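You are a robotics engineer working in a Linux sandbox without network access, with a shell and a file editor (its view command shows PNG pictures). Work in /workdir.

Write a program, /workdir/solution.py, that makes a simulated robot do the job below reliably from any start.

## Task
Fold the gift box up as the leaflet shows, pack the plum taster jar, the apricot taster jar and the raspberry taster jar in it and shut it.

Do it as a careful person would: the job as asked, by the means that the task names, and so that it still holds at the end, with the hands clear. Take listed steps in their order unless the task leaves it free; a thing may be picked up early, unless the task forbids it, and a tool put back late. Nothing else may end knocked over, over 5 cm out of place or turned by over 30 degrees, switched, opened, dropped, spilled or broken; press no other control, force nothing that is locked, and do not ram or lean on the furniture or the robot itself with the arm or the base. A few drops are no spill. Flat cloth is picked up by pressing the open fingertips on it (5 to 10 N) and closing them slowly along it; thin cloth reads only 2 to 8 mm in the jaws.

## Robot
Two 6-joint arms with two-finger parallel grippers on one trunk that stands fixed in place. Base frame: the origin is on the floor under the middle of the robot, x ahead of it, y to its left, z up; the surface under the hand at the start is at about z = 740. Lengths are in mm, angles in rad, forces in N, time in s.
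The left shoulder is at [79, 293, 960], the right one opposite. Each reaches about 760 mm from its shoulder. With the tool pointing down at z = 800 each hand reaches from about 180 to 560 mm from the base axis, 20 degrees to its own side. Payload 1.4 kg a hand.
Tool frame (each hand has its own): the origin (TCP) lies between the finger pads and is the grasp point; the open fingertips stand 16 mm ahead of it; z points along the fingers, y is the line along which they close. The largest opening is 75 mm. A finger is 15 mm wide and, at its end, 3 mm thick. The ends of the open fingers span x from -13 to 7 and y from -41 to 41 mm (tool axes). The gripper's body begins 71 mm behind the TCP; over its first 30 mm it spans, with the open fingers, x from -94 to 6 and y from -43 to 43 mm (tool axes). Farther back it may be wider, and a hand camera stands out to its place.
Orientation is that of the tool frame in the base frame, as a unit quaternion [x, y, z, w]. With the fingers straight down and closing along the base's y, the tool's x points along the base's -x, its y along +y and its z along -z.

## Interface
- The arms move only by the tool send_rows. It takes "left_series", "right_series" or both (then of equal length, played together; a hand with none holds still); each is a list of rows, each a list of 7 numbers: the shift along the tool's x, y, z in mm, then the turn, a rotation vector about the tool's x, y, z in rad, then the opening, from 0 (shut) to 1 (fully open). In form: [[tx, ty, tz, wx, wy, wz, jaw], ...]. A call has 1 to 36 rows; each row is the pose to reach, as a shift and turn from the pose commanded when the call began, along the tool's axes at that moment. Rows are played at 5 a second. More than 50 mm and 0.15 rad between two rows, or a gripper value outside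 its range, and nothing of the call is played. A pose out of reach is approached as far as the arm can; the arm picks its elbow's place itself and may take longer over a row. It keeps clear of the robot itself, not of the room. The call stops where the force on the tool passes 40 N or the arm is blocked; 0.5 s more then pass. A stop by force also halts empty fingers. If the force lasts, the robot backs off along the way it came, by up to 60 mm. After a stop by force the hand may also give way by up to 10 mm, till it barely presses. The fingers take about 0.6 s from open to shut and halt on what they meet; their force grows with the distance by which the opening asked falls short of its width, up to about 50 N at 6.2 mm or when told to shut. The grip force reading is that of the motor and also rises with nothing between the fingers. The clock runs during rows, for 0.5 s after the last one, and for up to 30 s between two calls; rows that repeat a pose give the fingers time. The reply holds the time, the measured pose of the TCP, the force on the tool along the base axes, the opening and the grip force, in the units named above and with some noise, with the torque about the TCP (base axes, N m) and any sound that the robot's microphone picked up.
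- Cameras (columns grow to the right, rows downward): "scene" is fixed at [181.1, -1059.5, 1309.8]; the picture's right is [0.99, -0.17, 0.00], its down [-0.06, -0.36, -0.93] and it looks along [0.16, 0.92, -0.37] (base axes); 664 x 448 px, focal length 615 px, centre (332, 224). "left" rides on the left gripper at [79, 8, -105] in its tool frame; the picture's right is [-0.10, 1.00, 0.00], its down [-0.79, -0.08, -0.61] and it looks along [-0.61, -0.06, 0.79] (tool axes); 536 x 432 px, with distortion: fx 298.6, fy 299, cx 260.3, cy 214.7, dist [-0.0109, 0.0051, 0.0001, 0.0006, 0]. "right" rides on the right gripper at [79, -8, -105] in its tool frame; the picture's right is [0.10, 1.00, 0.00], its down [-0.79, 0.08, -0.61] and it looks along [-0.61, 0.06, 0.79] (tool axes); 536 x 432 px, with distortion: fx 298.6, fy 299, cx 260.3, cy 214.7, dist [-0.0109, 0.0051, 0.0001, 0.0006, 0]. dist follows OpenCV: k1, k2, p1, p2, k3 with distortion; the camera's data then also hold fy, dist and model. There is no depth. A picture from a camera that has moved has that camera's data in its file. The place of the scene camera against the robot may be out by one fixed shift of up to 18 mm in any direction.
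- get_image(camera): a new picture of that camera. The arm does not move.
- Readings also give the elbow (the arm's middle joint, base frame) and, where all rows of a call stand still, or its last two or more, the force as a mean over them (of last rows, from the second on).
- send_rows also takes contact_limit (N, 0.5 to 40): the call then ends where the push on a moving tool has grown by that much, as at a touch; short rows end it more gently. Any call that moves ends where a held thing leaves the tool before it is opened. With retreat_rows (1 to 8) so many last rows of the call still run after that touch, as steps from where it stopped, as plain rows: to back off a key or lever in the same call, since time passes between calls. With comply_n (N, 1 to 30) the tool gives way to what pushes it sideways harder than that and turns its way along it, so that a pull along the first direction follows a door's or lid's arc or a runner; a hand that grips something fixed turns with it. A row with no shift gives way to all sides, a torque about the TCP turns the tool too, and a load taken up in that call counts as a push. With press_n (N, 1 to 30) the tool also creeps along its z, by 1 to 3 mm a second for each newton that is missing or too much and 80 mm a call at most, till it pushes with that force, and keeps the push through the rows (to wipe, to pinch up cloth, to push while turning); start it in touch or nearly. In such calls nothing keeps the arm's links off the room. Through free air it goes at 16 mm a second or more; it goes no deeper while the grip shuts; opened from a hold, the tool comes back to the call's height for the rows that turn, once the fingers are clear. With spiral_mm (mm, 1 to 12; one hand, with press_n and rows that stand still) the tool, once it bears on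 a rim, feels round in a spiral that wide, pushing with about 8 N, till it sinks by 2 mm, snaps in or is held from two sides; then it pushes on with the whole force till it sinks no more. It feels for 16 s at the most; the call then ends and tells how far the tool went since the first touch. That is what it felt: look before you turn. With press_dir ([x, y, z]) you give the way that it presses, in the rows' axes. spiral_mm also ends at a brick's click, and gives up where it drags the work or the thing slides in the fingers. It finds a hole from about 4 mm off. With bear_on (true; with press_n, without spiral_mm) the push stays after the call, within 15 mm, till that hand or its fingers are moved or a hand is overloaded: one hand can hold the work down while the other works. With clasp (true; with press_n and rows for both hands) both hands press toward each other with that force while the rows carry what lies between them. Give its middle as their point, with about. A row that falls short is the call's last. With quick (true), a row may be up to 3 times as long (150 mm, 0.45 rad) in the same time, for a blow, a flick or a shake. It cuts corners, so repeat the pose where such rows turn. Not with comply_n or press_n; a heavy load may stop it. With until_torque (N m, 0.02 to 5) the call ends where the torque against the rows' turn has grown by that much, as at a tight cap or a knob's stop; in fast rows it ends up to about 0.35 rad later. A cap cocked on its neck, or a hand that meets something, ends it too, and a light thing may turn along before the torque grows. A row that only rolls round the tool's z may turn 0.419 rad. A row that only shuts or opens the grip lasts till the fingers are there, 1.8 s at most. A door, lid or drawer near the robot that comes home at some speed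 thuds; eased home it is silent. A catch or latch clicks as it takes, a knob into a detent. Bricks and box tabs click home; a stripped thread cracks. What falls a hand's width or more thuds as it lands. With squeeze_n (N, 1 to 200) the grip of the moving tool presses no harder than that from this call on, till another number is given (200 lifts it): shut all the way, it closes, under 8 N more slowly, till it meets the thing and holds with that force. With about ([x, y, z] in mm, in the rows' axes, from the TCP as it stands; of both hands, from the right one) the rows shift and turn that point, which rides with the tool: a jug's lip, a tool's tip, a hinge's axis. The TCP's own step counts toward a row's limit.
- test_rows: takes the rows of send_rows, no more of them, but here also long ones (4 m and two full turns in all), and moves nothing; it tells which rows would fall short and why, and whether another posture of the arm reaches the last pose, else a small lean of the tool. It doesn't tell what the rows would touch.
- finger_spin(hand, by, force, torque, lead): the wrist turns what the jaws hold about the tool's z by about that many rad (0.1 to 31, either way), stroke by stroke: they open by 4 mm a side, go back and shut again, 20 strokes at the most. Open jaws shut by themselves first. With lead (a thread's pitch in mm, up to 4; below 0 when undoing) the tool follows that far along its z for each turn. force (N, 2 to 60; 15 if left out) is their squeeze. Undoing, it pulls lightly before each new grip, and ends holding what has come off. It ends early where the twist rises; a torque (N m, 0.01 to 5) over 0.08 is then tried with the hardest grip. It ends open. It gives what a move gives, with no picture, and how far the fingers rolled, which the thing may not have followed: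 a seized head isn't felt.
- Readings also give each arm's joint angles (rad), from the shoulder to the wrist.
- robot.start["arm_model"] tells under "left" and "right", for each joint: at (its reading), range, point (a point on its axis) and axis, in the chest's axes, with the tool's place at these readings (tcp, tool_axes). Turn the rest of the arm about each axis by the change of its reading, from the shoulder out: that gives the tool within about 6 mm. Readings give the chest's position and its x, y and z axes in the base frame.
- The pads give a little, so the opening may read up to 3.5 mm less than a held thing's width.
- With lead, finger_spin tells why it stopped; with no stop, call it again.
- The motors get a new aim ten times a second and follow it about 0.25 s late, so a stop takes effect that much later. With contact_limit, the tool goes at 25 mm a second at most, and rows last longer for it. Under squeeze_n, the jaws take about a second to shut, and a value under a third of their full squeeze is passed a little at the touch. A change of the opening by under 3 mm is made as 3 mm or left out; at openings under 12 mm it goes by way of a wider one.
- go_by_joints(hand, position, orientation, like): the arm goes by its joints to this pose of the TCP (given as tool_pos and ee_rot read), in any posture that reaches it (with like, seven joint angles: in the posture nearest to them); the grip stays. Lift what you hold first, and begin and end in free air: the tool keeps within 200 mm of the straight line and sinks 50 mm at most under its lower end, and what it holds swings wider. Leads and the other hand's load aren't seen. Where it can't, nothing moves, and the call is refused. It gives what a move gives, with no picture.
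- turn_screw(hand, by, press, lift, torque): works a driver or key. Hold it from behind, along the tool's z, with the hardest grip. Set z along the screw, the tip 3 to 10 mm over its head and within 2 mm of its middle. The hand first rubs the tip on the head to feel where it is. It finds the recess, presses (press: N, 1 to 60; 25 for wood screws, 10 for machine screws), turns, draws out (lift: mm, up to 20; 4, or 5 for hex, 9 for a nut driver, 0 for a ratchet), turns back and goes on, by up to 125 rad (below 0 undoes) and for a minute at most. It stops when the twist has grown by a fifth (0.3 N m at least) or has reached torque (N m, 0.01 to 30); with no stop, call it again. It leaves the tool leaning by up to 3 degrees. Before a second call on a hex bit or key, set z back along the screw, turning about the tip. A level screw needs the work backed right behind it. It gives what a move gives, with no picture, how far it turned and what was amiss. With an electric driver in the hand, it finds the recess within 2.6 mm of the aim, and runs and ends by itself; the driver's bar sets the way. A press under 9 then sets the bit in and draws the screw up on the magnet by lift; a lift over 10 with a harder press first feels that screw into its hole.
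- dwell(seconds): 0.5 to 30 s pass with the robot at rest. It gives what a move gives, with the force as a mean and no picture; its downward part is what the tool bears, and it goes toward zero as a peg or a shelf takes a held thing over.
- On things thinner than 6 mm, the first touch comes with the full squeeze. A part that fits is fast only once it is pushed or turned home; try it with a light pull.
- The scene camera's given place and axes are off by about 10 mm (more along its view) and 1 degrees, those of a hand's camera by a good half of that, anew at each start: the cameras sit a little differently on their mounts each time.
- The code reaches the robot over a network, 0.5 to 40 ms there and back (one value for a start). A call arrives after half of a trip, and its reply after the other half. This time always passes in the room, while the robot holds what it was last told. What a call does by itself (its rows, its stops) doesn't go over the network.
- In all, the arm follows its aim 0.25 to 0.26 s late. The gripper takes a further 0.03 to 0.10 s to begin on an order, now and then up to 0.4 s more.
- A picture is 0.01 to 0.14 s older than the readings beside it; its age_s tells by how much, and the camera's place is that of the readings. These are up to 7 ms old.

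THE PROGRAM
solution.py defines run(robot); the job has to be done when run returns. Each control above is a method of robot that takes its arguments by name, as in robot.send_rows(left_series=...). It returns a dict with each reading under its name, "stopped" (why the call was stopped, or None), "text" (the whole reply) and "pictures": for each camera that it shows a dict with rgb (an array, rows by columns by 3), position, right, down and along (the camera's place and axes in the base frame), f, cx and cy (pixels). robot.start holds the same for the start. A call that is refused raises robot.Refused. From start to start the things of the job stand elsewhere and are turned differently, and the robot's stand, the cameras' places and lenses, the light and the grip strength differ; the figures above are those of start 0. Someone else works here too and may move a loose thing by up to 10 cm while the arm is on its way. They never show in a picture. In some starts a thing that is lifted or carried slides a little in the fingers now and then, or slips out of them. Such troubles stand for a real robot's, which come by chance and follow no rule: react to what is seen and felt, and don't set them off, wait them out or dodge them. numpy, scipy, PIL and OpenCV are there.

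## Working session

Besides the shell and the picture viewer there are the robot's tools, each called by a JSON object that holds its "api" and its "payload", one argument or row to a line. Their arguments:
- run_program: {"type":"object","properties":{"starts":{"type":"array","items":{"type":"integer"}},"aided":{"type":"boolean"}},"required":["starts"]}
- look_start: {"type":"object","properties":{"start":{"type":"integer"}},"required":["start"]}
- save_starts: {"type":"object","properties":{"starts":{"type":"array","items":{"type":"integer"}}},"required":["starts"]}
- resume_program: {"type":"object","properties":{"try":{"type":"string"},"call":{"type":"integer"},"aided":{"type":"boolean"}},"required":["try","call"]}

Start 0 reads:
time: 0.0
left_tool_pos: [353.7, 177.8, 953.2]
left_ee_rot: [0.001, 1.0, 0.003, 0.003]
left_wrist_force: [0.0, -1.2, -0.9]
left_moment: [-0.02, 0.0, -0.01]
left_opening: 74.9
left_finger_force: 0.0
left_joint angles: [0.351, 0.332, 0.0, 1.543, 1.262, 1.578, 0.349]
left_elbow: [160.0, 264.1, 1210.1]
right_tool_pos: [325.2, -78.0, 953.2]
right_ee_rot: [-0.002, 1.0, -0.002, 0.003]
right_wrist_force: [-0.5, 0.5, 0.2]
right_moment: [-0.04, 0.0, -0.03]
right_opening: 74.9
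right_finger_force: 0.0
right_joint angles: [0.627, 0.421, 0.0, 1.419, 1.299, 1.576, 0.621]
right_elbow: [163.3, -225.2, 1200.9]
chest position: [0.0, 0.1, 960.2]
chest axes: [[1.0, -0.0004, 0.0], [0.0004, 1.0, 0.0], [0.0, 0.0, 1.0]]
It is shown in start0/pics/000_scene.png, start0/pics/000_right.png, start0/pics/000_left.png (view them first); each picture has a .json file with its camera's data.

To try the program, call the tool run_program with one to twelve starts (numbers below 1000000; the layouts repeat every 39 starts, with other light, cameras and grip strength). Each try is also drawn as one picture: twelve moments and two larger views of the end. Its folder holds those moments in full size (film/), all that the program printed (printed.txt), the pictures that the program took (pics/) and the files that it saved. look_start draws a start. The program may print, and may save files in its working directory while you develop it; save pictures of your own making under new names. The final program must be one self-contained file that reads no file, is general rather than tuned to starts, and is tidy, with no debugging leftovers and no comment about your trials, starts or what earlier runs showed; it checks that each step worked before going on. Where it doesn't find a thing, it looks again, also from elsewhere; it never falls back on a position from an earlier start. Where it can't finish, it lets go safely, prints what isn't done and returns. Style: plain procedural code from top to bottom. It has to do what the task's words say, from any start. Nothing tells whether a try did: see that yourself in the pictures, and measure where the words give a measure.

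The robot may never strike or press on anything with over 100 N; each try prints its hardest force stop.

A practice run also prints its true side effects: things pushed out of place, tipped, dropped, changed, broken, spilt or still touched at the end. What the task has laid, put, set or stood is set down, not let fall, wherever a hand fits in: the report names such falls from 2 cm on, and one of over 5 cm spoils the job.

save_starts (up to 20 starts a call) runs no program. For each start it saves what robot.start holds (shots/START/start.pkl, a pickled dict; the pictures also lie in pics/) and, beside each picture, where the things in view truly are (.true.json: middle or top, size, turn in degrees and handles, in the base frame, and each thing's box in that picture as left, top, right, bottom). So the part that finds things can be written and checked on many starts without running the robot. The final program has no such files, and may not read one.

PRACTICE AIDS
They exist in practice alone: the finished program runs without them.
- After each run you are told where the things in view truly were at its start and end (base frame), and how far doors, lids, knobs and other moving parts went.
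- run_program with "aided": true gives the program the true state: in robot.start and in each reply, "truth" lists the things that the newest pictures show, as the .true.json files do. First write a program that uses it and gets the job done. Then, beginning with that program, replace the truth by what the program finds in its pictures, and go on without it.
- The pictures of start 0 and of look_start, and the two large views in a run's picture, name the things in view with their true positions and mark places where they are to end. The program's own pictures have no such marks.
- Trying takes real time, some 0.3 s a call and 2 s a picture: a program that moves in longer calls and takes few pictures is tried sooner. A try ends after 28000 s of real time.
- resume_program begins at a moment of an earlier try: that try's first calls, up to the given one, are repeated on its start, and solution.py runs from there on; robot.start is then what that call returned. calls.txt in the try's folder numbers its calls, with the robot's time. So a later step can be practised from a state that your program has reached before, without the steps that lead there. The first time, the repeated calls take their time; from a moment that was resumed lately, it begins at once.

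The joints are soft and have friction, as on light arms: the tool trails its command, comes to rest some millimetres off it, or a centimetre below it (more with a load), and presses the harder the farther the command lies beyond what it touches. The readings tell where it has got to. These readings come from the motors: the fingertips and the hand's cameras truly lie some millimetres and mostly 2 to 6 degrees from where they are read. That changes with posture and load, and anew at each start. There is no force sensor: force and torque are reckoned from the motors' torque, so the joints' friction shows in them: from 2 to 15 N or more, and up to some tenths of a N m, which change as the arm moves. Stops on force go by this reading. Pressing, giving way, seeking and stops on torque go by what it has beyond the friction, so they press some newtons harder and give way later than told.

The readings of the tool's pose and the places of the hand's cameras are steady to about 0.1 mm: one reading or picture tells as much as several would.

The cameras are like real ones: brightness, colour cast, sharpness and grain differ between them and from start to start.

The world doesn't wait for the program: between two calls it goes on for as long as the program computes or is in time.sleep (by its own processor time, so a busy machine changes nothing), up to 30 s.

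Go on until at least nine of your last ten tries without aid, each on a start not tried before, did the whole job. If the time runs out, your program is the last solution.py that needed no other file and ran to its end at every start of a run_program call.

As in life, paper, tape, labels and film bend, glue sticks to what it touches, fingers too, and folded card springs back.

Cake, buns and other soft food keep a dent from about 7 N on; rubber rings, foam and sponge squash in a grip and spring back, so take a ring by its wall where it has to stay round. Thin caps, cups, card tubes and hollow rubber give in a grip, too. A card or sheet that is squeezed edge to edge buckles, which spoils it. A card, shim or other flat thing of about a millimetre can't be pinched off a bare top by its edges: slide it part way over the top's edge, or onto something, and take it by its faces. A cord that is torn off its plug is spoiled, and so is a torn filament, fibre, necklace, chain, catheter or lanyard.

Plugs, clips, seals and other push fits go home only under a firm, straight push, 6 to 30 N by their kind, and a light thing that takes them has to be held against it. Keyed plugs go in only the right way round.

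```bash
cd /workdir; ls -laR . | head -60; cat start0/pics/*.json; nproc; python3 -V
```

```text
.:
total 16
drwxr-xr-x  4 agent agent 4096 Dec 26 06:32 .
drwxr-xr-x 22 root  root  4096 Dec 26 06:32 ..
drwxr-xr-x  2 agent agent 4096 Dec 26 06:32 pics
drwxr-xr-x  3 agent agent 4096 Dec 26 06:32 start0

./pics:
total 8
drwxr-xr-x 2 agent agent 4096 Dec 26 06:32 .
drwxr-xr-x 4 agent agent 4096 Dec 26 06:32 ..

./start0:
total 12
drwxr-xr-x 3 agent agent 4096 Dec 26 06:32 .
drwxr-xr-x 4 agent agent 4096 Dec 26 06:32 ..
drwxr-xr-x 2 agent agent 4096 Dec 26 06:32 pics

./start0/pics:
total 940
drwxr-xr-x 2 agent agent   4096 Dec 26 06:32 .
drwxr-xr-x 3 agent agent   4096 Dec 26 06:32 ..
-rw-r--r-- 1 agent agent    273 Jan  1  1970 000_left.json
-rw-r--r-- 1 agent agent 262980 Jan  1  1970 000_left.png
-rw-r--r-- 1 agent agent    273 Jan  1  1970 000_right.json
-rw-r--r-- 1 agent agent 293519 Jan  1  1970 000_right.png
-rw-r--r-- 1 agent agent    195 Jan  1  1970 000_scene.json
-rw-r--r-- 1 agent agent 380104 Jan  1  1970 000_scene.png
{"position": [274.0, 185.4, 1057.7], "right": [0.0995, 0.995, 0.0061], "down": [0.7828, -0.0821, 0.6168], "along": [0.6142, -0.0566, -0.787], "f": 298.6, "cx": 260.3, "cy": 214.7, "fy": 299.0, "dist": [-0.0109, 0.0051, 0.0001, 0.0006, 0], "model": "radial", "age_s": 0.042}{"position": [245.4, -85.9, 1057.4], "right": [-0.101, 0.9949, -0.0021], "down": [0.7832, 0.0807, 0.6165], "along": [0.6136, 0.0606, -0.7873], "f": 298.6, "cx": 260.3, "cy": 214.7, "fy": 299.0, "dist": [-0.0109, 0.0051, 0.0001, 0.0006, 0], "model": "radial", "age_s": 0.03}{"position": [181.1, -1059.5, 1309.8], "right": [0.9855, -0.1697, 0.0], "down": [-0.0628, -0.3646, -0.929], "along": [0.1577, 0.9156, -0.37], "f": 615.4, "cx": 332.0, "cy": 224.0, "age_s": 0.072}2
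Python 3.13.15
```

View /workdir/start0/pics/000_scene.png

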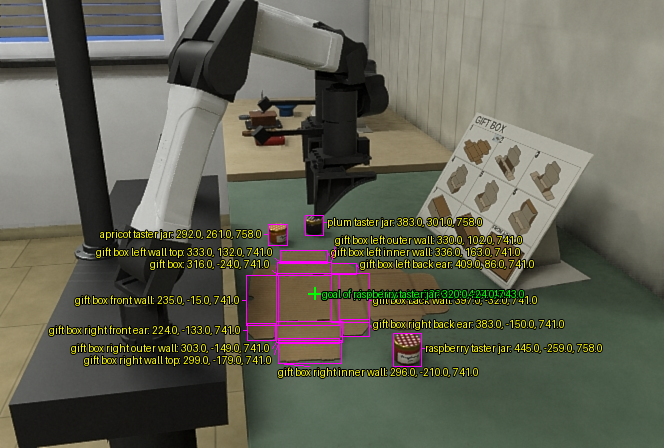

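View /workdir/start0/pics/000_right.png

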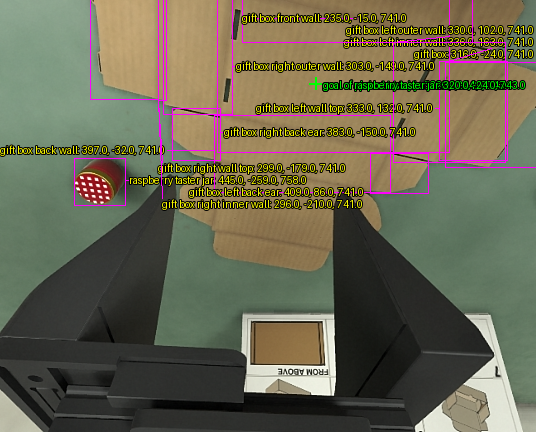

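View /workdir/start0/pics/000_left.png

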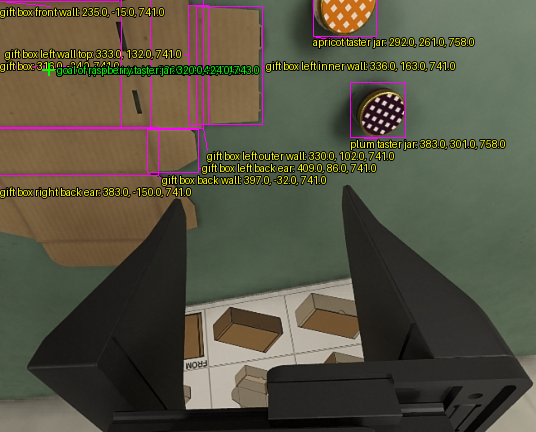

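{"api": "save_starts", "payload": {
  "starts": [0,1,2,3,4,5,6,7,8,9,10,11,12,13,14,15,16,17,18,19]
}}

```text
shots/0: start.pkl, pics/000_scene.true.json, pics/000_right.true.json, pics/000_left.true.json
shots/1: start.pkl, pics/000_scene.true.json, pics/000_right.true.json, pics/000_left.true.json
shots/2: start.pkl, pics/000_scene.true.json, pics/000_right.true.json, pics/000_left.true.json
shots/3: start.pkl, pics/000_scene.true.json, pics/000_right.true.json, pics/000_left.true.json
shots/4: start.pkl, pics/000_scene.true.json, pics/000_right.true.json, pics/000_left.true.json
shots/5: start.pkl, pics/000_scene.true.json, pics/000_right.true.json, pics/000_left.true.json
shots/6: start.pkl, pics/000_scene.true.json, pics/000_right.true.json, pics/000_left.true.json
shots/7: start.pkl, pics/000_scene.true.json, pics/000_right.true.json, pics/000_left.true.json
shots/8: start.pkl, pics/000_scene.true.json, pics/000_right.true.json, pics/000_left.true.json
shots/9: start.pkl, pics/000_scene.true.json, pics/000_right.true.json, pics/000_left.true.json
shots/10: start.pkl, pics/000_scene.true.json, pics/000_right.true.json, pics/000_left.true.json
shots/11: start.pkl, pics/000_scene.true.json, pics/000_right.true.json, pics/000_left.true.json
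shots/12: start.pkl, pics/000_scene.true.json, pics/000_right.true.json, pics/000_left.true.json
shots/13: start.pkl, pics/000_scene.true.json, pics/000_right.true.json, pics/000_left.true.json
shots/14: start.pkl, pics/000_scene.true.json, pics/000_right.true.json, pics/000_left.true.json
shots/15: start.pkl, pics/000_scene.true.json, pics/000_right.true.json, pics/000_left.true.json
shots/16: start.pkl, pics/000_scene.true.json, pics/000_right.true.json, pics/000_left.true.json
shots/17: start.pkl, pics/000_scene.true.json, pics/000_right.true.json, pics/000_left.true.json
shots/18: start.pkl, pics/000_scene.true.json, pics/000_right.true.json, pics/000_left.true.json
shots/19: start.pkl, pics/000_scene.true.json, pics/000_right.true.json, pics/000_left.true.json
```

{"api": "look_start", "payload": {
  "start": 1
}}

```text
time: 0.0
left_tool_pos: [338.0, 317.8, 953.2]
left_ee_rot: [0.004, 1.0, 0.004, -0.001]
left_wrist_force: [-0.2, -0.5, -0.2]
left_moment: [-0.01, -0.03, -0.01]
left_opening: 75.0
left_finger_force: 0.1
left_joint angles: [-0.051, 0.197, 0.0, 1.716, 1.23, 1.58, -0.059]
left_elbow: [131.9, 304.0, 1219.1]
right_tool_pos: [273.5, 3.6, 952.7]
right_ee_rot: [-0.001, 1.0, -0.002, 0.003]
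right_wrist_force: [-0.7, -0.4, 1.0]
right_moment: [-0.03, 0.03, 0.01]
right_opening: 75.0
right_finger_force: 0.0
right_joint angles: [0.871, 0.494, 0.0, 1.312, 1.332, 1.578, 0.867]
right_elbow: [154.0, -189.2, 1191.9]
chest position: [-0.0, 0.0, 959.8]
chest axes: [[1.0, -0.0004, 0.0], [0.0004, 1.0, 0.0], [0.0, 0.0, 1.0]]
pictures: runs/002_start1/pics/000_scene.png, runs/002_start1/pics/000_right.png, runs/002_start1/pics/000_left.png
```

```bash
cd /workdir; ls shots/0 shots/0/pics; cat shots/0/pics/000_scene.true.json; echo; python3 -c "
import pickle
d=pickle.load(open('shots/0/start.pkl','rb'))
for k,v in d.items():
    if k=='pictures':
        for c,p in v.items(): print(c,{a:(b if a!='rgb' else b.shape) for a,b in p.items()})
    else: print(k,repr(v))
"
```

```text
shots/0:
pics
start.pkl

shots/0/pics:
000_left.json
000_left.png
000_left.true.json
000_right.json
000_right.png
000_right.true.json
000_scene.json
000_scene.png
000_scene.true.json
{"time_s": 0.0, "things": [{"name": "gift box", "centre": [316.0, -24.0, 741.0], "size": [196.0, 108.0, 3.0], "yaw": -96.0, "tilt": 0, "foot_top_z": [740.0, 743.0], "box": [276, 273, 339, 325]}, {"name": "plum taster jar", "centre": [383.0, 301.0, 758.0], "size": [43.0, 43.0, 37.0], "yaw": 151.0, "tilt": 0, "foot_top_z": [740.0, 777.0], "box": [305, 215, 323, 235]}, {"name": "gift box inside", "top": [320.0, -24.0, 743.0], "size": [152.0, 81.0], "yaw": -96.0}, {"name": "apricot taster jar", "centre": [292.0, 261.0, 758.0], "size": [43.0, 43.0, 37.0], "yaw": 42.0, "tilt": 0, "foot_top_z": [740.0, 777.0], "box": [268, 224, 287, 245]}, {"name": "raspberry taster jar", "centre": [445.0, -259.0, 758.0], "size": [43.0, 43.0, 37.0], "yaw": -2.0, "tilt": 0, "foot_top_z": [740.0, 777.0], "box": [393, 333, 421, 366]}, {"name":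 "gift box left inner wall", "centre": [336.0, 163.0, 741.0], "handles": [[339.0, 182.0, 741.0]], "moves": "turns", "axis": [0.99, -0.11, 0.0], "pivot": [334.0, 136.0, 741.0], "now": 0.0, "shut_open": [90.0, 0.0], "box": [280, 250, 327, 262]}, {"name": "gift box left wall top", "centre": [333.0, 132.0, 741.0], "moves": "turns", "axis": [0.99, -0.11, 0.0], "pivot": [333.0, 129.0, 741.0], "now": 0.0, "shut_open": [90.0, 0.0], "box": [279, 261, 327, 263]}, {"name": "gift box right outer wall", "centre": [303.0, -149.0, 741.0], "moves": "turns", "axis": [-0.99, 0.11, 0.0], "pivot": [306.0, -121.0, 741.0], "now": -0.0, "shut_open": [90.0, 0.0], "box": [276, 321, 342, 342]}, {"name": "gift box left outer wall", "centre": [330.0, 102.0, 741.0], "moves": "turns", "axis": [0.99, -0.11, 0.0], "pivot": [327.0, 74.0, 741.0], "now": -0.0, "shut_open": [90.0, 0.0], "box": [277, 262, 331, 275]}, {"name": "gift box back wall", "centre": [397.0, -32.0, 741.0], "moves": "turns", "axis": [-0.11, -0.99, 0.0], "pivot": [370.0, -29.0, 741.0], "now": -0.0, "shut_open": [90.0, 0.0], "box": [331, 273, 369, 322]}, {"name": "gift box right back ear", "centre": [383.0, -150.0, 741.0], "handles": [[377.0, -168.0, 741.0]], "moves": "turns", "axis": [-0.99, 0.11, 0.0], "pivot": [388.0, -127.0, 741.0], "now": 0.0, "shut_open": [90.0, 0.0], "box": [340, 319, 369, 336]}, {"name": "gift box right wall top", "centre": [299.0, -179.0, 741.0], "moves": "turns", "axis": [-0.99, 0.11, 0.0], "pivot": [300.0, -176.0, 741.0], "now": 0.0, "shut_open": [90.0, 0.0], "box": [278, 338, 339, 343]}, {"name": "gift box left back ear", "centre": [409.0, 86.0, 741.0], "handles": [[407.0, 104.0, 741.0]], "moves": "turns", "axis": [0.99, -0.11, 0.0], "pivot": [408.0, 62.0, 741.0], "now": 0.0, "shut_open": [90.0, 0.0], "box":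 [331, 263, 356, 274]}, {"name": "gift box front wall", "centre": [235.0, -15.0, 741.0], "moves": "turns", "axis": [0.11, 0.99, 0.0], "pivot": [263.0, -18.0, 741.0], "now": 0.0, "shut_open": [90.0, 0.0], "box": [246, 275, 278, 325]}, {"name": "gift box right front ear", "centre": [224.0, -133.0, 741.0], "handles": [[226.0, -151.0, 741.0]], "moves": "turns", "axis": [-0.99, 0.11, 0.0], "pivot": [224.0, -109.0, 741.0], "now": -0.0, "shut_open": [90.0, 0.0], "box": [247, 323, 275, 340]}, {"name": "gift box right inner wall", "centre": [296.0, -210.0, 741.0], "handles": [[294.0, -229.0, 741.0]], "moves": "turns", "axis": [-0.99, 0.11, 0.0], "pivot": [299.0, -183.0, 741.0], "now": 0.0, "shut_open": [90.0, 0.0], "box": [278, 340, 341, 363]}]}
stopped None
text 'time: 0.0\nleft_tool_pos: [353.7, 177.8, 953.2]\nleft_ee_rot: [0.001, 1.0, 0.003, 0.003]\nleft_wrist_force: [0.0, -1.2, -0.9]\nleft_moment: [-0.02, 0.0, -0.01]\nleft_opening: 74.9\nleft_finger_force: 0.0\nleft_joint angles: [0.351, 0.332, 0.0, 1.543, 1.262, 1.578, 0.349]\nleft_elbow: [160.0, 264.1, 1210.1]\nright_tool_pos: [325.2, -78.0, 953.2]\nright_ee_rot: [-0.002, 1.0, -0.002, 0.003]\nright_wrist_force: [-0.5, 0.5, 0.2]\nright_moment: [-0.04, 0.0, -0.03]\nright_opening: 74.9\nright_finger_force: 0.0\nright_joint angles: [0.627, 0.421, 0.0, 1.419, 1.299, 1.576, 0.621]\nright_elbow: [163.3, -225.2, 1200.9]\nchest position: [0.0, 0.1, 960.2]\nchest axes: [[1.0, -0.0004, 0.0], [0.0004, 1.0, 0.0], [0.0, 0.0, 1.0]]'
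time 0.0
left_tool_pos [353.7, 177.8, 953.2]
left_ee_rot [0.001, 1.0, 0.003, 0.003]
left_wrist_force [0.0, -1.2, -0.9]
left_moment [-0.02, 0.0, -0.01]
left_opening 74.9
left_finger_force 0.0
left_joint angles [0.351, 0.332, 0.0, 1.543, 1.262, 1.578, 0.349]
left_elbow [160.0, 264.1, 1210.1]
right_tool_pos [325.2, -78.0, 953.2]
right_ee_rot [-0.002, 1.0, -0.002, 0.003]
right_wrist_force [-0.5, 0.5, 0.2]
right_moment [-0.04, 0.0, -0.03]
right_opening 74.9
right_finger_force 0.0
right_joint angles [0.627, 0.421, 0.0, 1.419, 1.299, 1.576, 0.621]
right_elbow [163.3, -225.2, 1200.9]
chest position [0.0, 0.1, 960.2]
chest axes [[1.0, -0.0004, 0.0], [0.0004, 1.0, 0.0], [0.0, 0.0, 1.0]]
scene {'position': array([  181.1, -1059.5,  1309.8]), 'right': array([ 0.9855, -0.1697,  0.    ]), 'down': array([-0.0628, -0.3646, -0.929 ]), 'along': array([ 0.1577,  0.9156, -0.37  ]), 'f': 615.4, 'cx': 332.0, 'cy': 224.0, 'age_s': 0.072, 'rgb': (448, 664, 3)}
right {'position': array([ 245.4,  -85.9, 1057.4]), 'right': array([-0.101 ,  0.9949, -0.0021]), 'down': array([0.7832, 0.0807, 0.6165]), 'along': array([ 0.6136,  0.0606, -0.7873]), 'f': 298.6, 'cx': 260.3, 'cy': 214.7, 'fy': 299.0, 'dist': array([-0.0109,  0.0051,  0.0001,  0.0006,  0.    ]), 'model': 'radial', 'age_s': 0.03, 'rgb': (432, 536, 3)}
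left {'position': array([ 274. ,  185.4, 1057.7]), 'right': array([0.0995, 0.995 , 0.0061]), 'down': array([ 0.7828, -0.0821,  0.6168]), 'along': array([ 0.6142, -0.0566, -0.787 ]), 'f': 298.6, 'cx': 260.3, 'cy': 214.7, 'fy': 299.0, 'dist': array([-0.0109,  0.0051,  0.0001,  0.0006,  0.    ]), 'model': 'radial', 'age_s': 0.042, 'rgb': (432, 536, 3)}
arm_model {'left': {'at': [0.35011, 0.33144, 0.0, 1.54287, 1.26205, 1.5776, 0.34854], 'range': [[-2.58309, 3.01942], [-1.53589, 2.05949], [0.0, 0.0], [0.03491, 3.05433], [-1.53589, 1.53589], [0.03491, 3.10669], [-2.05949, 2.05949]], 'point': [[60.0, 300.0, -40.9], [78.8, 293.1, 0.0], [78.8, 293.1, 0.0], [159.5, 263.6, 249.6], [395.9, 177.3, 233.7], [433.4, 163.6, 159.9], [396.5, 177.3, 124.4]], 'axis': [[0.0, 0.0, -1.0], [0.3431, 0.9393, 0.0], [0.0, 0.0, 0.0], [0.3431, 0.9393, 0.0], [0.3431, 0.9393, 0.0], [0.9393, -0.3431, 0.0052], [-0.0072, -0.0045, 1.0]], 'slides': [False, False, False, False, False, False, False], 'tcp': [353.5, 178.0, -6.9], 'tool_axes': [[-1.0, 0.0016, -0.0072], [0.0016, 1.0, 0.0046], [0.0072, 0.0045, -1.0]]}, 'right': {'at': [0.62605, 0.42062, 0.0, 1.41948, 1.29783, 1.57673, 0.62221], 'range': [[-2.58309, 3.01942], [-1.53589, 2.05949], [0.0, 0.0], [0.03491, 3.05433], [-1.53589, 1.53589], [0.03491, 3.10669], [-2.05949, 2.05949]], 'point': [[60.0, -300.0, -40.9], [76.2, -288.3, 0.0], [76.2, -288.3, 0.0], [163.5, -225.1, 241.0], [367.8, -77.3, 233.7], [400.1, -54.1, 159.8], [368.3, -77.3, 124.4]], 'axis': [[0.0, 0.0, 1.0], [-0.586, 0.8103, 0.0], [0.0, 0.0, 0.0], [-0.586, 0.8103, 0.0], [-0.586, 0.8103, 0.0], [-0.8103, -0.586, -0.0037], [0.0064, -0.0027, -1.0]], 'slides': [False, False, False, False, False, False, False], 'tcp': [325.2, -77.8, -6.9], 'tool_axes': [[-1.0, -0.004, -0.0064], [-0.0039, 1.0, -0.0027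], [0.0064, -0.0027, -1.0]]}}
```

{"api": "save_starts", "payload": {
  "starts": [20,21,22,23,24,25,26,27,28,29,30,31,32,33,34,35,36,37,38]
}}

```text
shots/20: start.pkl, pics/000_scene.true.json, pics/000_right.true.json, pics/000_left.true.json
shots/21: start.pkl, pics/000_scene.true.json, pics/000_right.true.json, pics/000_left.true.json
shots/22: start.pkl, pics/000_scene.true.json, pics/000_right.true.json, pics/000_left.true.json
shots/23: start.pkl, pics/000_scene.true.json, pics/000_right.true.json, pics/000_left.true.json
shots/24: start.pkl, pics/000_scene.true.json, pics/000_right.true.json, pics/000_left.true.json
shots/25: start.pkl, pics/000_scene.true.json, pics/000_right.true.json, pics/000_left.true.json
shots/26: start.pkl, pics/000_scene.true.json, pics/000_right.true.json, pics/000_left.true.json
shots/27: start.pkl, pics/000_scene.true.json, pics/000_right.true.json, pics/000_left.true.json
shots/28: start.pkl, pics/000_scene.true.json, pics/000_right.true.json, pics/000_left.true.json
shots/29: start.pkl, pics/000_scene.true.json, pics/000_right.true.json, pics/000_left.true.json
shots/30: start.pkl, pics/000_scene.true.json, pics/000_right.true.json, pics/000_left.true.json
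shots/31: start.pkl, pics/000_scene.true.json, pics/000_right.true.json, pics/000_left.true.json
shots/32: start.pkl, pics/000_scene.true.json, pics/000_right.true.json, pics/000_left.true.json
shots/33: start.pkl, pics/000_scene.true.json, pics/000_right.true.json, pics/000_left.true.json
shots/34: start.pkl, pics/000_scene.true.json, pics/000_right.true.json, pics/000_left.true.json
shots/35: start.pkl, pics/000_scene.true.json, pics/000_right.true.json, pics/000_left.true.json
shots/36: start.pkl, pics/000_scene.true.json, pics/000_right.true.json, pics/000_left.true.json
shots/37: start.pkl, pics/000_scene.true.json, pics/000_right.true.json, pics/000_left.true.json
shots/38: start.pkl, pics/000_scene.true.json, pics/000_right.true.json, pics/000_left.true.json
```

```bash
cd /workdir; cat > summ.py <<'E'
import json,pickle,numpy as np,cv2
ims=[]
for s in range(39):
    T={}
    for c in ['scene','left','right']:
        for t in json.load(open(f'shots/{s}/pics/000_{c}.true.json'))['things']: T[t['name']]=t
    d=pickle.load(open(f'shots/{s}/start.pkl','rb'))
    b=T['gift box']
    print(s,b['centre'],b['size'],b['yaw'],T.get('gift box inside',{}).get('size'),[ (n[:3],T[n]['centre'][:2],T[n]['size'][::2]) for n in T if 'jar' in n], d['left_tool_pos'],d['right_tool_pos'],d['chest position'], d['scene']['position'].round(), [n for n in T if 'jar' not in n and 'gift box' not in n])
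    ims.append(cv2.resize(d['scene']['rgb'][:,:,::-1],(498,336)))
    cv2.putText(ims[-1],str(s),(5,25),0,1,(0,255,255),2)
ims.append(ims[0]*0)
for k in range(0,40,12):
    g=ims[k:k+12]
    while len(g)<12:g.append(ims[0]*0)
    cv2.imwrite(f'm{k}.png',np.vstack([np.hstack(g[i:i+4]) for i in range(0,12,4)]))
E
python3 summ.py
```

```text
Traceback (most recent call last):
  File "/workdir/summ.py", line 9, in <module>
    print(s,b['centre'],b['size'],b['yaw'],T.get('gift box inside',{}).get('size'),[ (n[:3],T[n]['centre'][:2],T[n]['size'][::2]) for n in T if 'jar' in n], d['left_tool_pos'],d['right_tool_pos'],d['chest position'], d['scene']['position'].round(), [n for n in T if 'jar' not in n and 'gift box' not in n])
                                                                                                                                                                                                                         ~^^^^^^^^^
KeyError: 'scene'
```

View /workdir/m0.png

```text
The path /workdir/m0.png does not exist. Please provide a valid path.
```

```bash
cd /workdir; sed -i "s/d\['scene'\]/d['pictures']['scene']/g" summ.py; python3 summ.py
```

```text
0 [316.0, -24.0, 741.0] [196.0, 108.0, 3.0] -96.0 [152.0, 81.0] [('plu', [383.0, 301.0], [43.0, 37.0]), ('apr', [292.0, 261.0], [43.0, 37.0]), ('ras', [445.0, -259.0], [43.0, 37.0])] [353.7, 177.8, 953.2] [325.2, -78.0, 953.2] [0.0, 0.1, 960.2] [  181. -1060.  1310.] []
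1 [333.0, -15.0, 741.0] [196.0, 108.0, 3.0] 19.0 [152.0, 81.0] [('plu', [287.0, 446.0], [43.0, 37.0]), ('apr', [366.0, 535.0], [43.0, 37.0]), ('ras', [297.0, -209.0], [43.0, 37.0])] [338.0, 317.8, 953.2] [273.5, 3.6, 952.7] [-0.0, 0.0, 959.8] [ 154.  266. 1796.] []
2 [417.0, -24.0, 741.0] [196.0, 108.0, 3.0] -61.0 [152.0, 81.0] [('plu', [490.0, 249.0], [43.0, 37.0]), ('apr', [570.0, 197.0], [43.0, 37.0]), ('ras', [475.0, -300.0], [43.0, 37.0])] [352.9, 179.8, 952.5] [303.2, -135.2, 1008.9] [-0.1, -0.1, 960.1] [ 158.  700. 1115.] []
3 [295.0, 102.0, 741.0] [196.0, 108.0, 3.0] -107.0 [152.0, 81.0] [('plu', [407.0, 353.0], [43.0, 37.0]), ('apr', [526.0, 339.0], [43.0, 37.0]), ('ras', [252.0, -133.0], [43.0, 37.0])] [306.1, 376.0, 1021.1] [271.3, -20.9, 952.0] [0.1, -0.0, 960.0] [ 112. -672. 1199.] []
4 [390.0, -98.0, 741.0] [196.0, 108.0, 3.0] -77.0 [152.0, 81.0] [('plu', [454.0, 348.0], [43.0, 37.0]), ('apr', [548.0, 247.0], [43.0, 37.0]), ('ras', [674.0, -299.0], [43.0, 37.0])] [308.3, 121.9, 996.0] [312.5, -115.6, 953.2] [0.2, 0.1, 960.0] [ 153.  840. 1117.] []
5 [291.0, 11.0, 741.0] [196.0, 108.0, 3.0] -26.0 [152.0, 81.0] [('plu', [253.0, 357.0], [43.0, 37.0]), ('apr', [428.0, 345.0], [43.0, 37.0]), ('ras', [393.0, -235.0], [43.0, 37.0])] [318.2, 297.7, 952.4] [324.4, -78.6, 953.0] [-0.2, 0.1, 959.9] [ 352. -766. 1177.] []
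6 [481.0, -28.0, 741.0] [196.0, 108.0, 3.0] -117.0 [152.0, 81.0] [('plu', [627.0, 166.0], [43.0, 37.0]), ('apr', [533.0, 279.0], [43.0, 37.0]), ('ras', [410.0, -346.0], [43.0, 37.0])] [299.7, 145.7, 995.4] [317.3, -101.7, 952.6] [0.1, -0.1, 960.0] [ 431.  774. 1218.] []
7 [335.0, 66.0, 741.0] [196.0, 108.0, 3.0] -89.0 [152.0, 81.0] [('plu', [453.0, 370.0], [43.0, 37.0]), ('apr', [570.0, 417.0], [43.0, 37.0]), ('ras', [465.0, -207.0], [43.0, 37.0])] [298.3, 257.2, 1029.1] [273.6, -15.0, 978.8] [-0.1, -0.2, 959.8] [ 306.  868. 1215.] []
8 [519.0, -67.0, 741.0] [196.0, 108.0, 3.0] 15.0 [152.0, 81.0] [('plu', [348.0, 143.0], [43.0, 37.0]), ('apr', [376.0, 395.0], [43.0, 37.0]), ('ras', [509.0, -373.0], [43.0, 37.0])] [259.8, 82.8, 1012.5] [259.3, -463.3, 998.3] [0.2, 0.2, 959.9] [ 198. 1152. 1282.] []
9 [428.0, -73.0, 741.0] [196.0, 108.0, 3.0] -88.0 [152.0, 81.0] [('plu', [388.0, 314.0], [43.0, 37.0]), ('apr', [622.0, 114.0], [43.0, 37.0]), ('ras', [583.0, -256.0], [43.0, 37.0])] [307.8, 126.6, 952.7] [309.3, -125.0, 952.5] [-0.0, 0.2, 959.8] [  52.  770. 1158.] []
10 [369.0, -13.0, 741.0] [196.0, 108.0, 3.0] -93.0 [152.0, 81.0] [('plu', [291.0, 211.0], [43.0, 37.0]), ('apr', [475.0, 266.0], [43.0, 37.0]), ('ras', [398.0, -356.0], [43.0, 37.0])] [352.7, 179.8, 953.8] [357.0, -169.6, 953.1] [0.1, -0.0, 960.1] [ 284. -900. 1035.] []
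11 [385.0, 103.0, 741.0] [196.0, 108.0, 3.0] 63.0 [152.0, 81.0] [('plu', [352.0, 360.0], [43.0, 37.0]), ('apr', [446.0, 369.0], [43.0, 37.0]), ('ras', [352.0, -202.0], [43.0, 37.0])] [338.1, 342.4, 950.8] [271.5, -34.0, 952.9] [-0.0, -0.1, 960.1] [ 143. 1272. 1134.] []
12 [565.0, -59.0, 741.0] [196.0, 108.0, 3.0] 115.0 [152.0, 81.0] [('plu', [461.0, 290.0], [43.0, 37.0]), ('apr', [370.0, 122.0], [43.0, 37.0]), ('ras', [526.0, -329.0], [43.0, 37.0])] [361.4, 162.5, 953.8] [300.9, -141.9, 1009.3] [-0.1, -0.0, 960.2] [-112. -939. 1348.] []
13 [435.0, -146.0, 741.0] [196.0, 108.0, 3.0] 109.0 [152.0, 81.0] [('plu', [462.0, 177.0], [43.0, 37.0]), ('apr', [533.0, 252.0], [43.0, 37.0]), ('ras', [390.0, -498.0], [43.0, 37.0])] [271.2, 37.1, 953.9] [309.5, -244.0, 987.2] [-0.0, -0.1, 960.0] [ 246. 1055. 1201.] []
14 [453.0, 107.0, 741.0] [196.0, 108.0, 3.0] 33.0 [152.0, 81.0] [('plu', [437.0, 495.0], [43.0, 37.0]), ('apr', [659.0, 343.0], [43.0, 37.0]), ('ras', [436.0, -190.0], [43.0, 37.0])] [353.9, 328.2, 953.4] [272.2, 3.9, 954.0] [0.0, 0.0, 959.9] [ 456. -702. 1232.] []
15 [335.0, -58.0, 741.0] [196.0, 108.0, 3.0] -102.0 [152.0, 81.0] [('plu', [459.0, 230.0], [43.0, 37.0]), ('apr', [273.0, 214.0], [43.0, 37.0]), ('ras', [384.0, -344.0], [43.0, 37.0])] [308.1, 130.6, 1000.0] [306.5, -133.0, 953.5] [-0.1, -0.1, 960.0] [ 221.  668. 1191.] []
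16 [371.0, 77.0, 741.0] [196.0, 108.0, 3.0] -63.0 [152.0, 81.0] [('plu', [261.0, 333.0], [43.0, 37.0]), ('apr', [544.0, 278.0], [43.0, 37.0]), ('ras', [526.0, -225.0], [43.0, 37.0])] [370.7, 254.9, 951.6] [270.5, -25.3, 952.9] [-0.1, 0.1, 959.9] [ 457.  908. 1246.] []
17 [345.0, -7.0, 741.0] [196.0, 108.0, 3.0] -55.0 [152.0, 81.0] [('plu', [534.0, 294.0], [43.0, 37.0]), ('apr', [459.0, 232.0], [43.0, 37.0]), ('ras', [475.0, -264.0], [43.0, 37.0])] [245.6, 482.0, 995.9] [319.2, -92.7, 952.3] [-0.1, -0.0, 959.9] [ 176. -695. 1096.] []
18 [456.0, -60.0, 741.0] [196.0, 108.0, 3.0] -25.0 [152.0, 81.0] [('plu', [458.0, 190.0], [43.0, 37.0]), ('apr', [532.0, 312.0], [43.0, 37.0]), ('ras', [411.0, -425.0], [43.0, 37.0])] [317.5, 107.6, 953.5] [311.9, -115.9, 953.4] [-0.1, 0.0, 960.0] [ 153.  722. 1127.] []
19 [471.0, 159.0, 741.0] [196.0, 108.0, 3.0] -104.0 [152.0, 81.0] [('plu', [439.0, 356.0], [43.0, 37.0]), ('apr', [630.0, 378.0], [43.0, 37.0]), ('ras', [529.0, -187.0], [43.0, 37.0])] [291.8, 312.4, 1011.3] [268.6, -42.1, 952.6] [0.1, 0.0, 959.9] [ 478. -757. 1132.] []
20 [502.0, -102.0, 742.0] [196.0, 108.0, 3.0] 105.0 [152.0, 81.0] [('plu', [320.0, 6.0], [43.0, 37.0]), ('apr', [312.0, 215.0], [43.0, 37.0]), ('ras', [486.0, -422.0], [43.0, 37.0])] [271.9, 31.3, 953.8] [351.7, -263.2, 953.2] [-0.1, 0.2, 960.0] [  53. -856. 1102.] []
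21 [384.0, -79.0, 741.0] [196.0, 108.0, 3.0] -86.0 [152.0, 81.0] [('plu', [507.0, 150.0], [43.0, 37.0]), ('apr', [637.0, 168.0], [43.0, 37.0]), ('ras', [512.0, -241.0], [43.0, 37.0])] [271.3, 448.9, 1012.5] [361.0, -212.3, 952.1] [0.1, -0.1, 959.9] [ -30. 1119. 1368.] []
22 [264.0, 17.0, 741.0] [196.0, 108.0, 3.0] -121.0 [152.0, 81.0] [('plu', [379.0, 276.0], [43.0, 37.0]), ('apr', [502.0, 172.0], [43.0, 37.0]), ('ras', [386.0, -404.0], [43.0, 37.0])] [310.7, 121.6, 953.6] [306.6, -130.3, 952.2] [-0.0, -0.0, 959.9] [  56. -821. 1220.] []
23 [467.0, 42.0, 741.0] [196.0, 108.0, 3.0] -126.0 [152.0, 81.0] [('plu', [623.0, 267.0], [43.0, 37.0]), ('apr', [436.0, 318.0], [43.0, 37.0]), ('ras', [493.0, -247.0], [43.0, 37.0])] [288.9, 563.1, 953.6] [320.7, -89.7, 952.4] [-0.1, 0.1, 960.3] [-144.  762. 1094.] []
24 [448.0, 78.0, 741.0] [196.0, 108.0, 3.0] -129.0 [152.0, 81.0] [('plu', [592.0, 340.0], [43.0, 37.0]), ('apr', [401.0, 281.0], [43.0, 37.0]), ('ras', [366.0, -273.0], [43.0, 37.0])] [324.6, 223.0, 952.8] [271.5, -33.9, 986.5] [-0.1, -0.0, 959.9] [ 528. -859. 1271.] []
25 [298.0, 156.0, 741.0] [196.0, 108.0, 3.0] 150.0 [152.0, 81.0] [('plu', [318.0, 306.0], [43.0, 37.0]), ('apr', [486.0, 361.0], [43.0, 37.0]), ('ras', [453.0, -220.0], [43.0, 37.0])] [306.6, 386.9, 952.9] [271.3, -14.4, 953.6] [0.0, -0.0, 960.0] [  96.  841. 1044.] []
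26 [473.0, -19.0, 741.0] [196.0, 108.0, 3.0] 174.0 [152.0, 81.0] [('plu', [540.0, 127.0], [43.0, 37.0]), ('apr', [583.0, 247.0], [43.0, 37.0]), ('ras', [465.0, -379.0], [43.0, 37.0])] [331.8, 517.7, 953.8] [289.1, -166.4, 1019.9] [-0.1, -0.1, 960.1] [ 333. -812. 1224.] []
27 [315.0, 80.0, 741.0] [196.0, 108.0, 3.0] -85.0 [152.0, 81.0] [('plu', [324.0, 496.0], [43.0, 37.0]), ('apr', [528.0, 341.0], [43.0, 37.0]), ('ras', [429.0, -124.0], [43.0, 37.0])] [251.0, 305.7, 951.7] [271.7, 0.9, 954.0] [0.0, -0.1, 959.8] [ 332. -628. 1081.] []
28 [514.0, 71.0, 741.0] [196.0, 108.0, 3.0] 91.0 [152.0, 81.0] [('plu', [327.0, 460.0], [43.0, 37.0]), ('apr', [355.0, 375.0], [43.0, 37.0]), ('ras', [458.0, -277.0], [43.0, 37.0])] [292.0, 264.4, 952.3] [326.6, -72.0, 953.8] [-0.1, 0.1, 960.0] [ 359. -808. 1077.] []
29 [366.0, -143.0, 741.0] [196.0, 108.0, 3.0] -14.0 [152.0, 81.0] [('plu', [290.0, 290.0], [43.0, 37.0]), ('apr', [431.0, 185.0], [43.0, 37.0]), ('ras', [385.0, -362.0], [43.0, 37.0])] [319.3, 91.6, 953.9] [330.6, -214.7, 974.7] [0.1, -0.0, 960.0] [ 409.  832. 1201.] []
30 [419.0, -2.0, 741.0] [196.0, 108.0, 3.0] -24.0 [152.0, 81.0] [('plu', [354.0, 234.0], [43.0, 37.0]), ('apr', [522.0, 267.0], [43.0, 37.0]), ('ras', [396.0, -315.0], [43.0, 37.0])] [285.1, 173.0, 1002.8] [317.4, -105.7, 953.4] [-0.1, -0.1, 960.1] [ 112.  734. 1102.] []
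31 [385.0, 101.0, 741.0] [196.0, 108.0, 3.0] -124.0 [152.0, 81.0] [('plu', [373.0, 407.0], [43.0, 37.0]), ('apr', [270.0, 380.0], [43.0, 37.0]), ('ras', [385.0, -181.0], [43.0, 37.0])] [270.2, 322.2, 950.8] [271.6, -12.2, 953.2] [0.2, -0.1, 960.0] [  301. -1088.  1127.] []
32 [355.0, 2.0, 741.0] [196.0, 108.0, 3.0] -65.0 [152.0, 81.0] [('plu', [387.0, 252.0], [43.0, 37.0]), ('apr', [263.0, 243.0], [43.0, 37.0]), ('ras', [456.0, -250.0], [43.0, 37.0])] [351.6, 177.8, 951.5] [268.3, -52.4, 952.5] [-0.0, 0.1, 960.0] [ 223.  763. 1138.] []
33 [394.0, -64.0, 741.0] [196.0, 108.0, 3.0] -99.0 [152.0, 81.0] [('plu', [253.0, 248.0], [43.0, 37.0]), ('apr', [494.0, 197.0], [43.0, 37.0]), ('ras', [358.0, -406.0], [43.0, 37.0])] [324.1, 86.2, 952.8] [332.3, -212.4, 952.2] [-0.1, -0.0, 960.1] [  17. -894. 1048.] []
34 [370.0, 187.0, 741.0] [196.0, 108.0, 3.0] -87.0 [152.0, 81.0] [('plu', [364.0, 439.0], [43.0, 37.0]), ('apr', [486.0, 360.0], [43.0, 37.0]), ('ras', [434.0, -131.0], [43.0, 37.0])] [306.7, 413.0, 1015.9] [271.5, 22.1, 952.7] [-0.1, 0.1, 960.1] [ -21. -957. 1139.] []
35 [475.0, -43.0, 741.0] [196.0, 108.0, 3.0] 123.0 [152.0, 81.0] [('plu', [412.0, 280.0], [43.0, 37.0]), ('apr', [545.0, 277.0], [43.0, 37.0]), ('ras', [400.0, -353.0], [43.0, 37.0])] [259.7, 467.6, 974.4] [309.0, -123.6, 953.5] [-0.0, 0.0, 960.0] [ 265. -844. 1114.] []
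36 [497.0, 72.0, 741.0] [196.0, 108.0, 3.0] -179.0 [152.0, 81.0] [('plu', [380.0, 319.0], [43.0, 37.0]), ('apr', [539.0, 273.0], [43.0, 37.0]), ('ras', [374.0, -215.0], [43.0, 37.0])] [319.5, 233.4, 953.1] [322.5, -83.3, 953.5] [0.0, 0.0, 959.9] [ 403. 1312. 1097.] []
37 [342.0, 42.0, 741.0] [196.0, 108.0, 3.0] -11.0 [152.0, 81.0] [('plu', [379.0, 389.0], [43.0, 37.0]), ('apr', [299.0, 341.0], [43.0, 37.0]), ('ras', [309.0, -150.0], [43.0, 37.0])] [309.8, 242.3, 998.1] [272.6, -20.2, 953.0] [0.0, -0.0, 959.9] [ 349. -728. 1045.] []
38 [487.0, -99.0, 741.0] [196.0, 108.0, 3.0] 58.0 [152.0, 81.0] [('plu', [382.0, 175.0], [43.0, 37.0]), ('apr', [366.0, 306.0], [43.0, 37.0]), ('ras', [463.0, -377.0], [43.0, 37.0])] [307.4, 128.5, 953.2] [353.4, -176.4, 953.3] [0.2, 0.1, 960.1] [ 152. -848. 1052.] []
```

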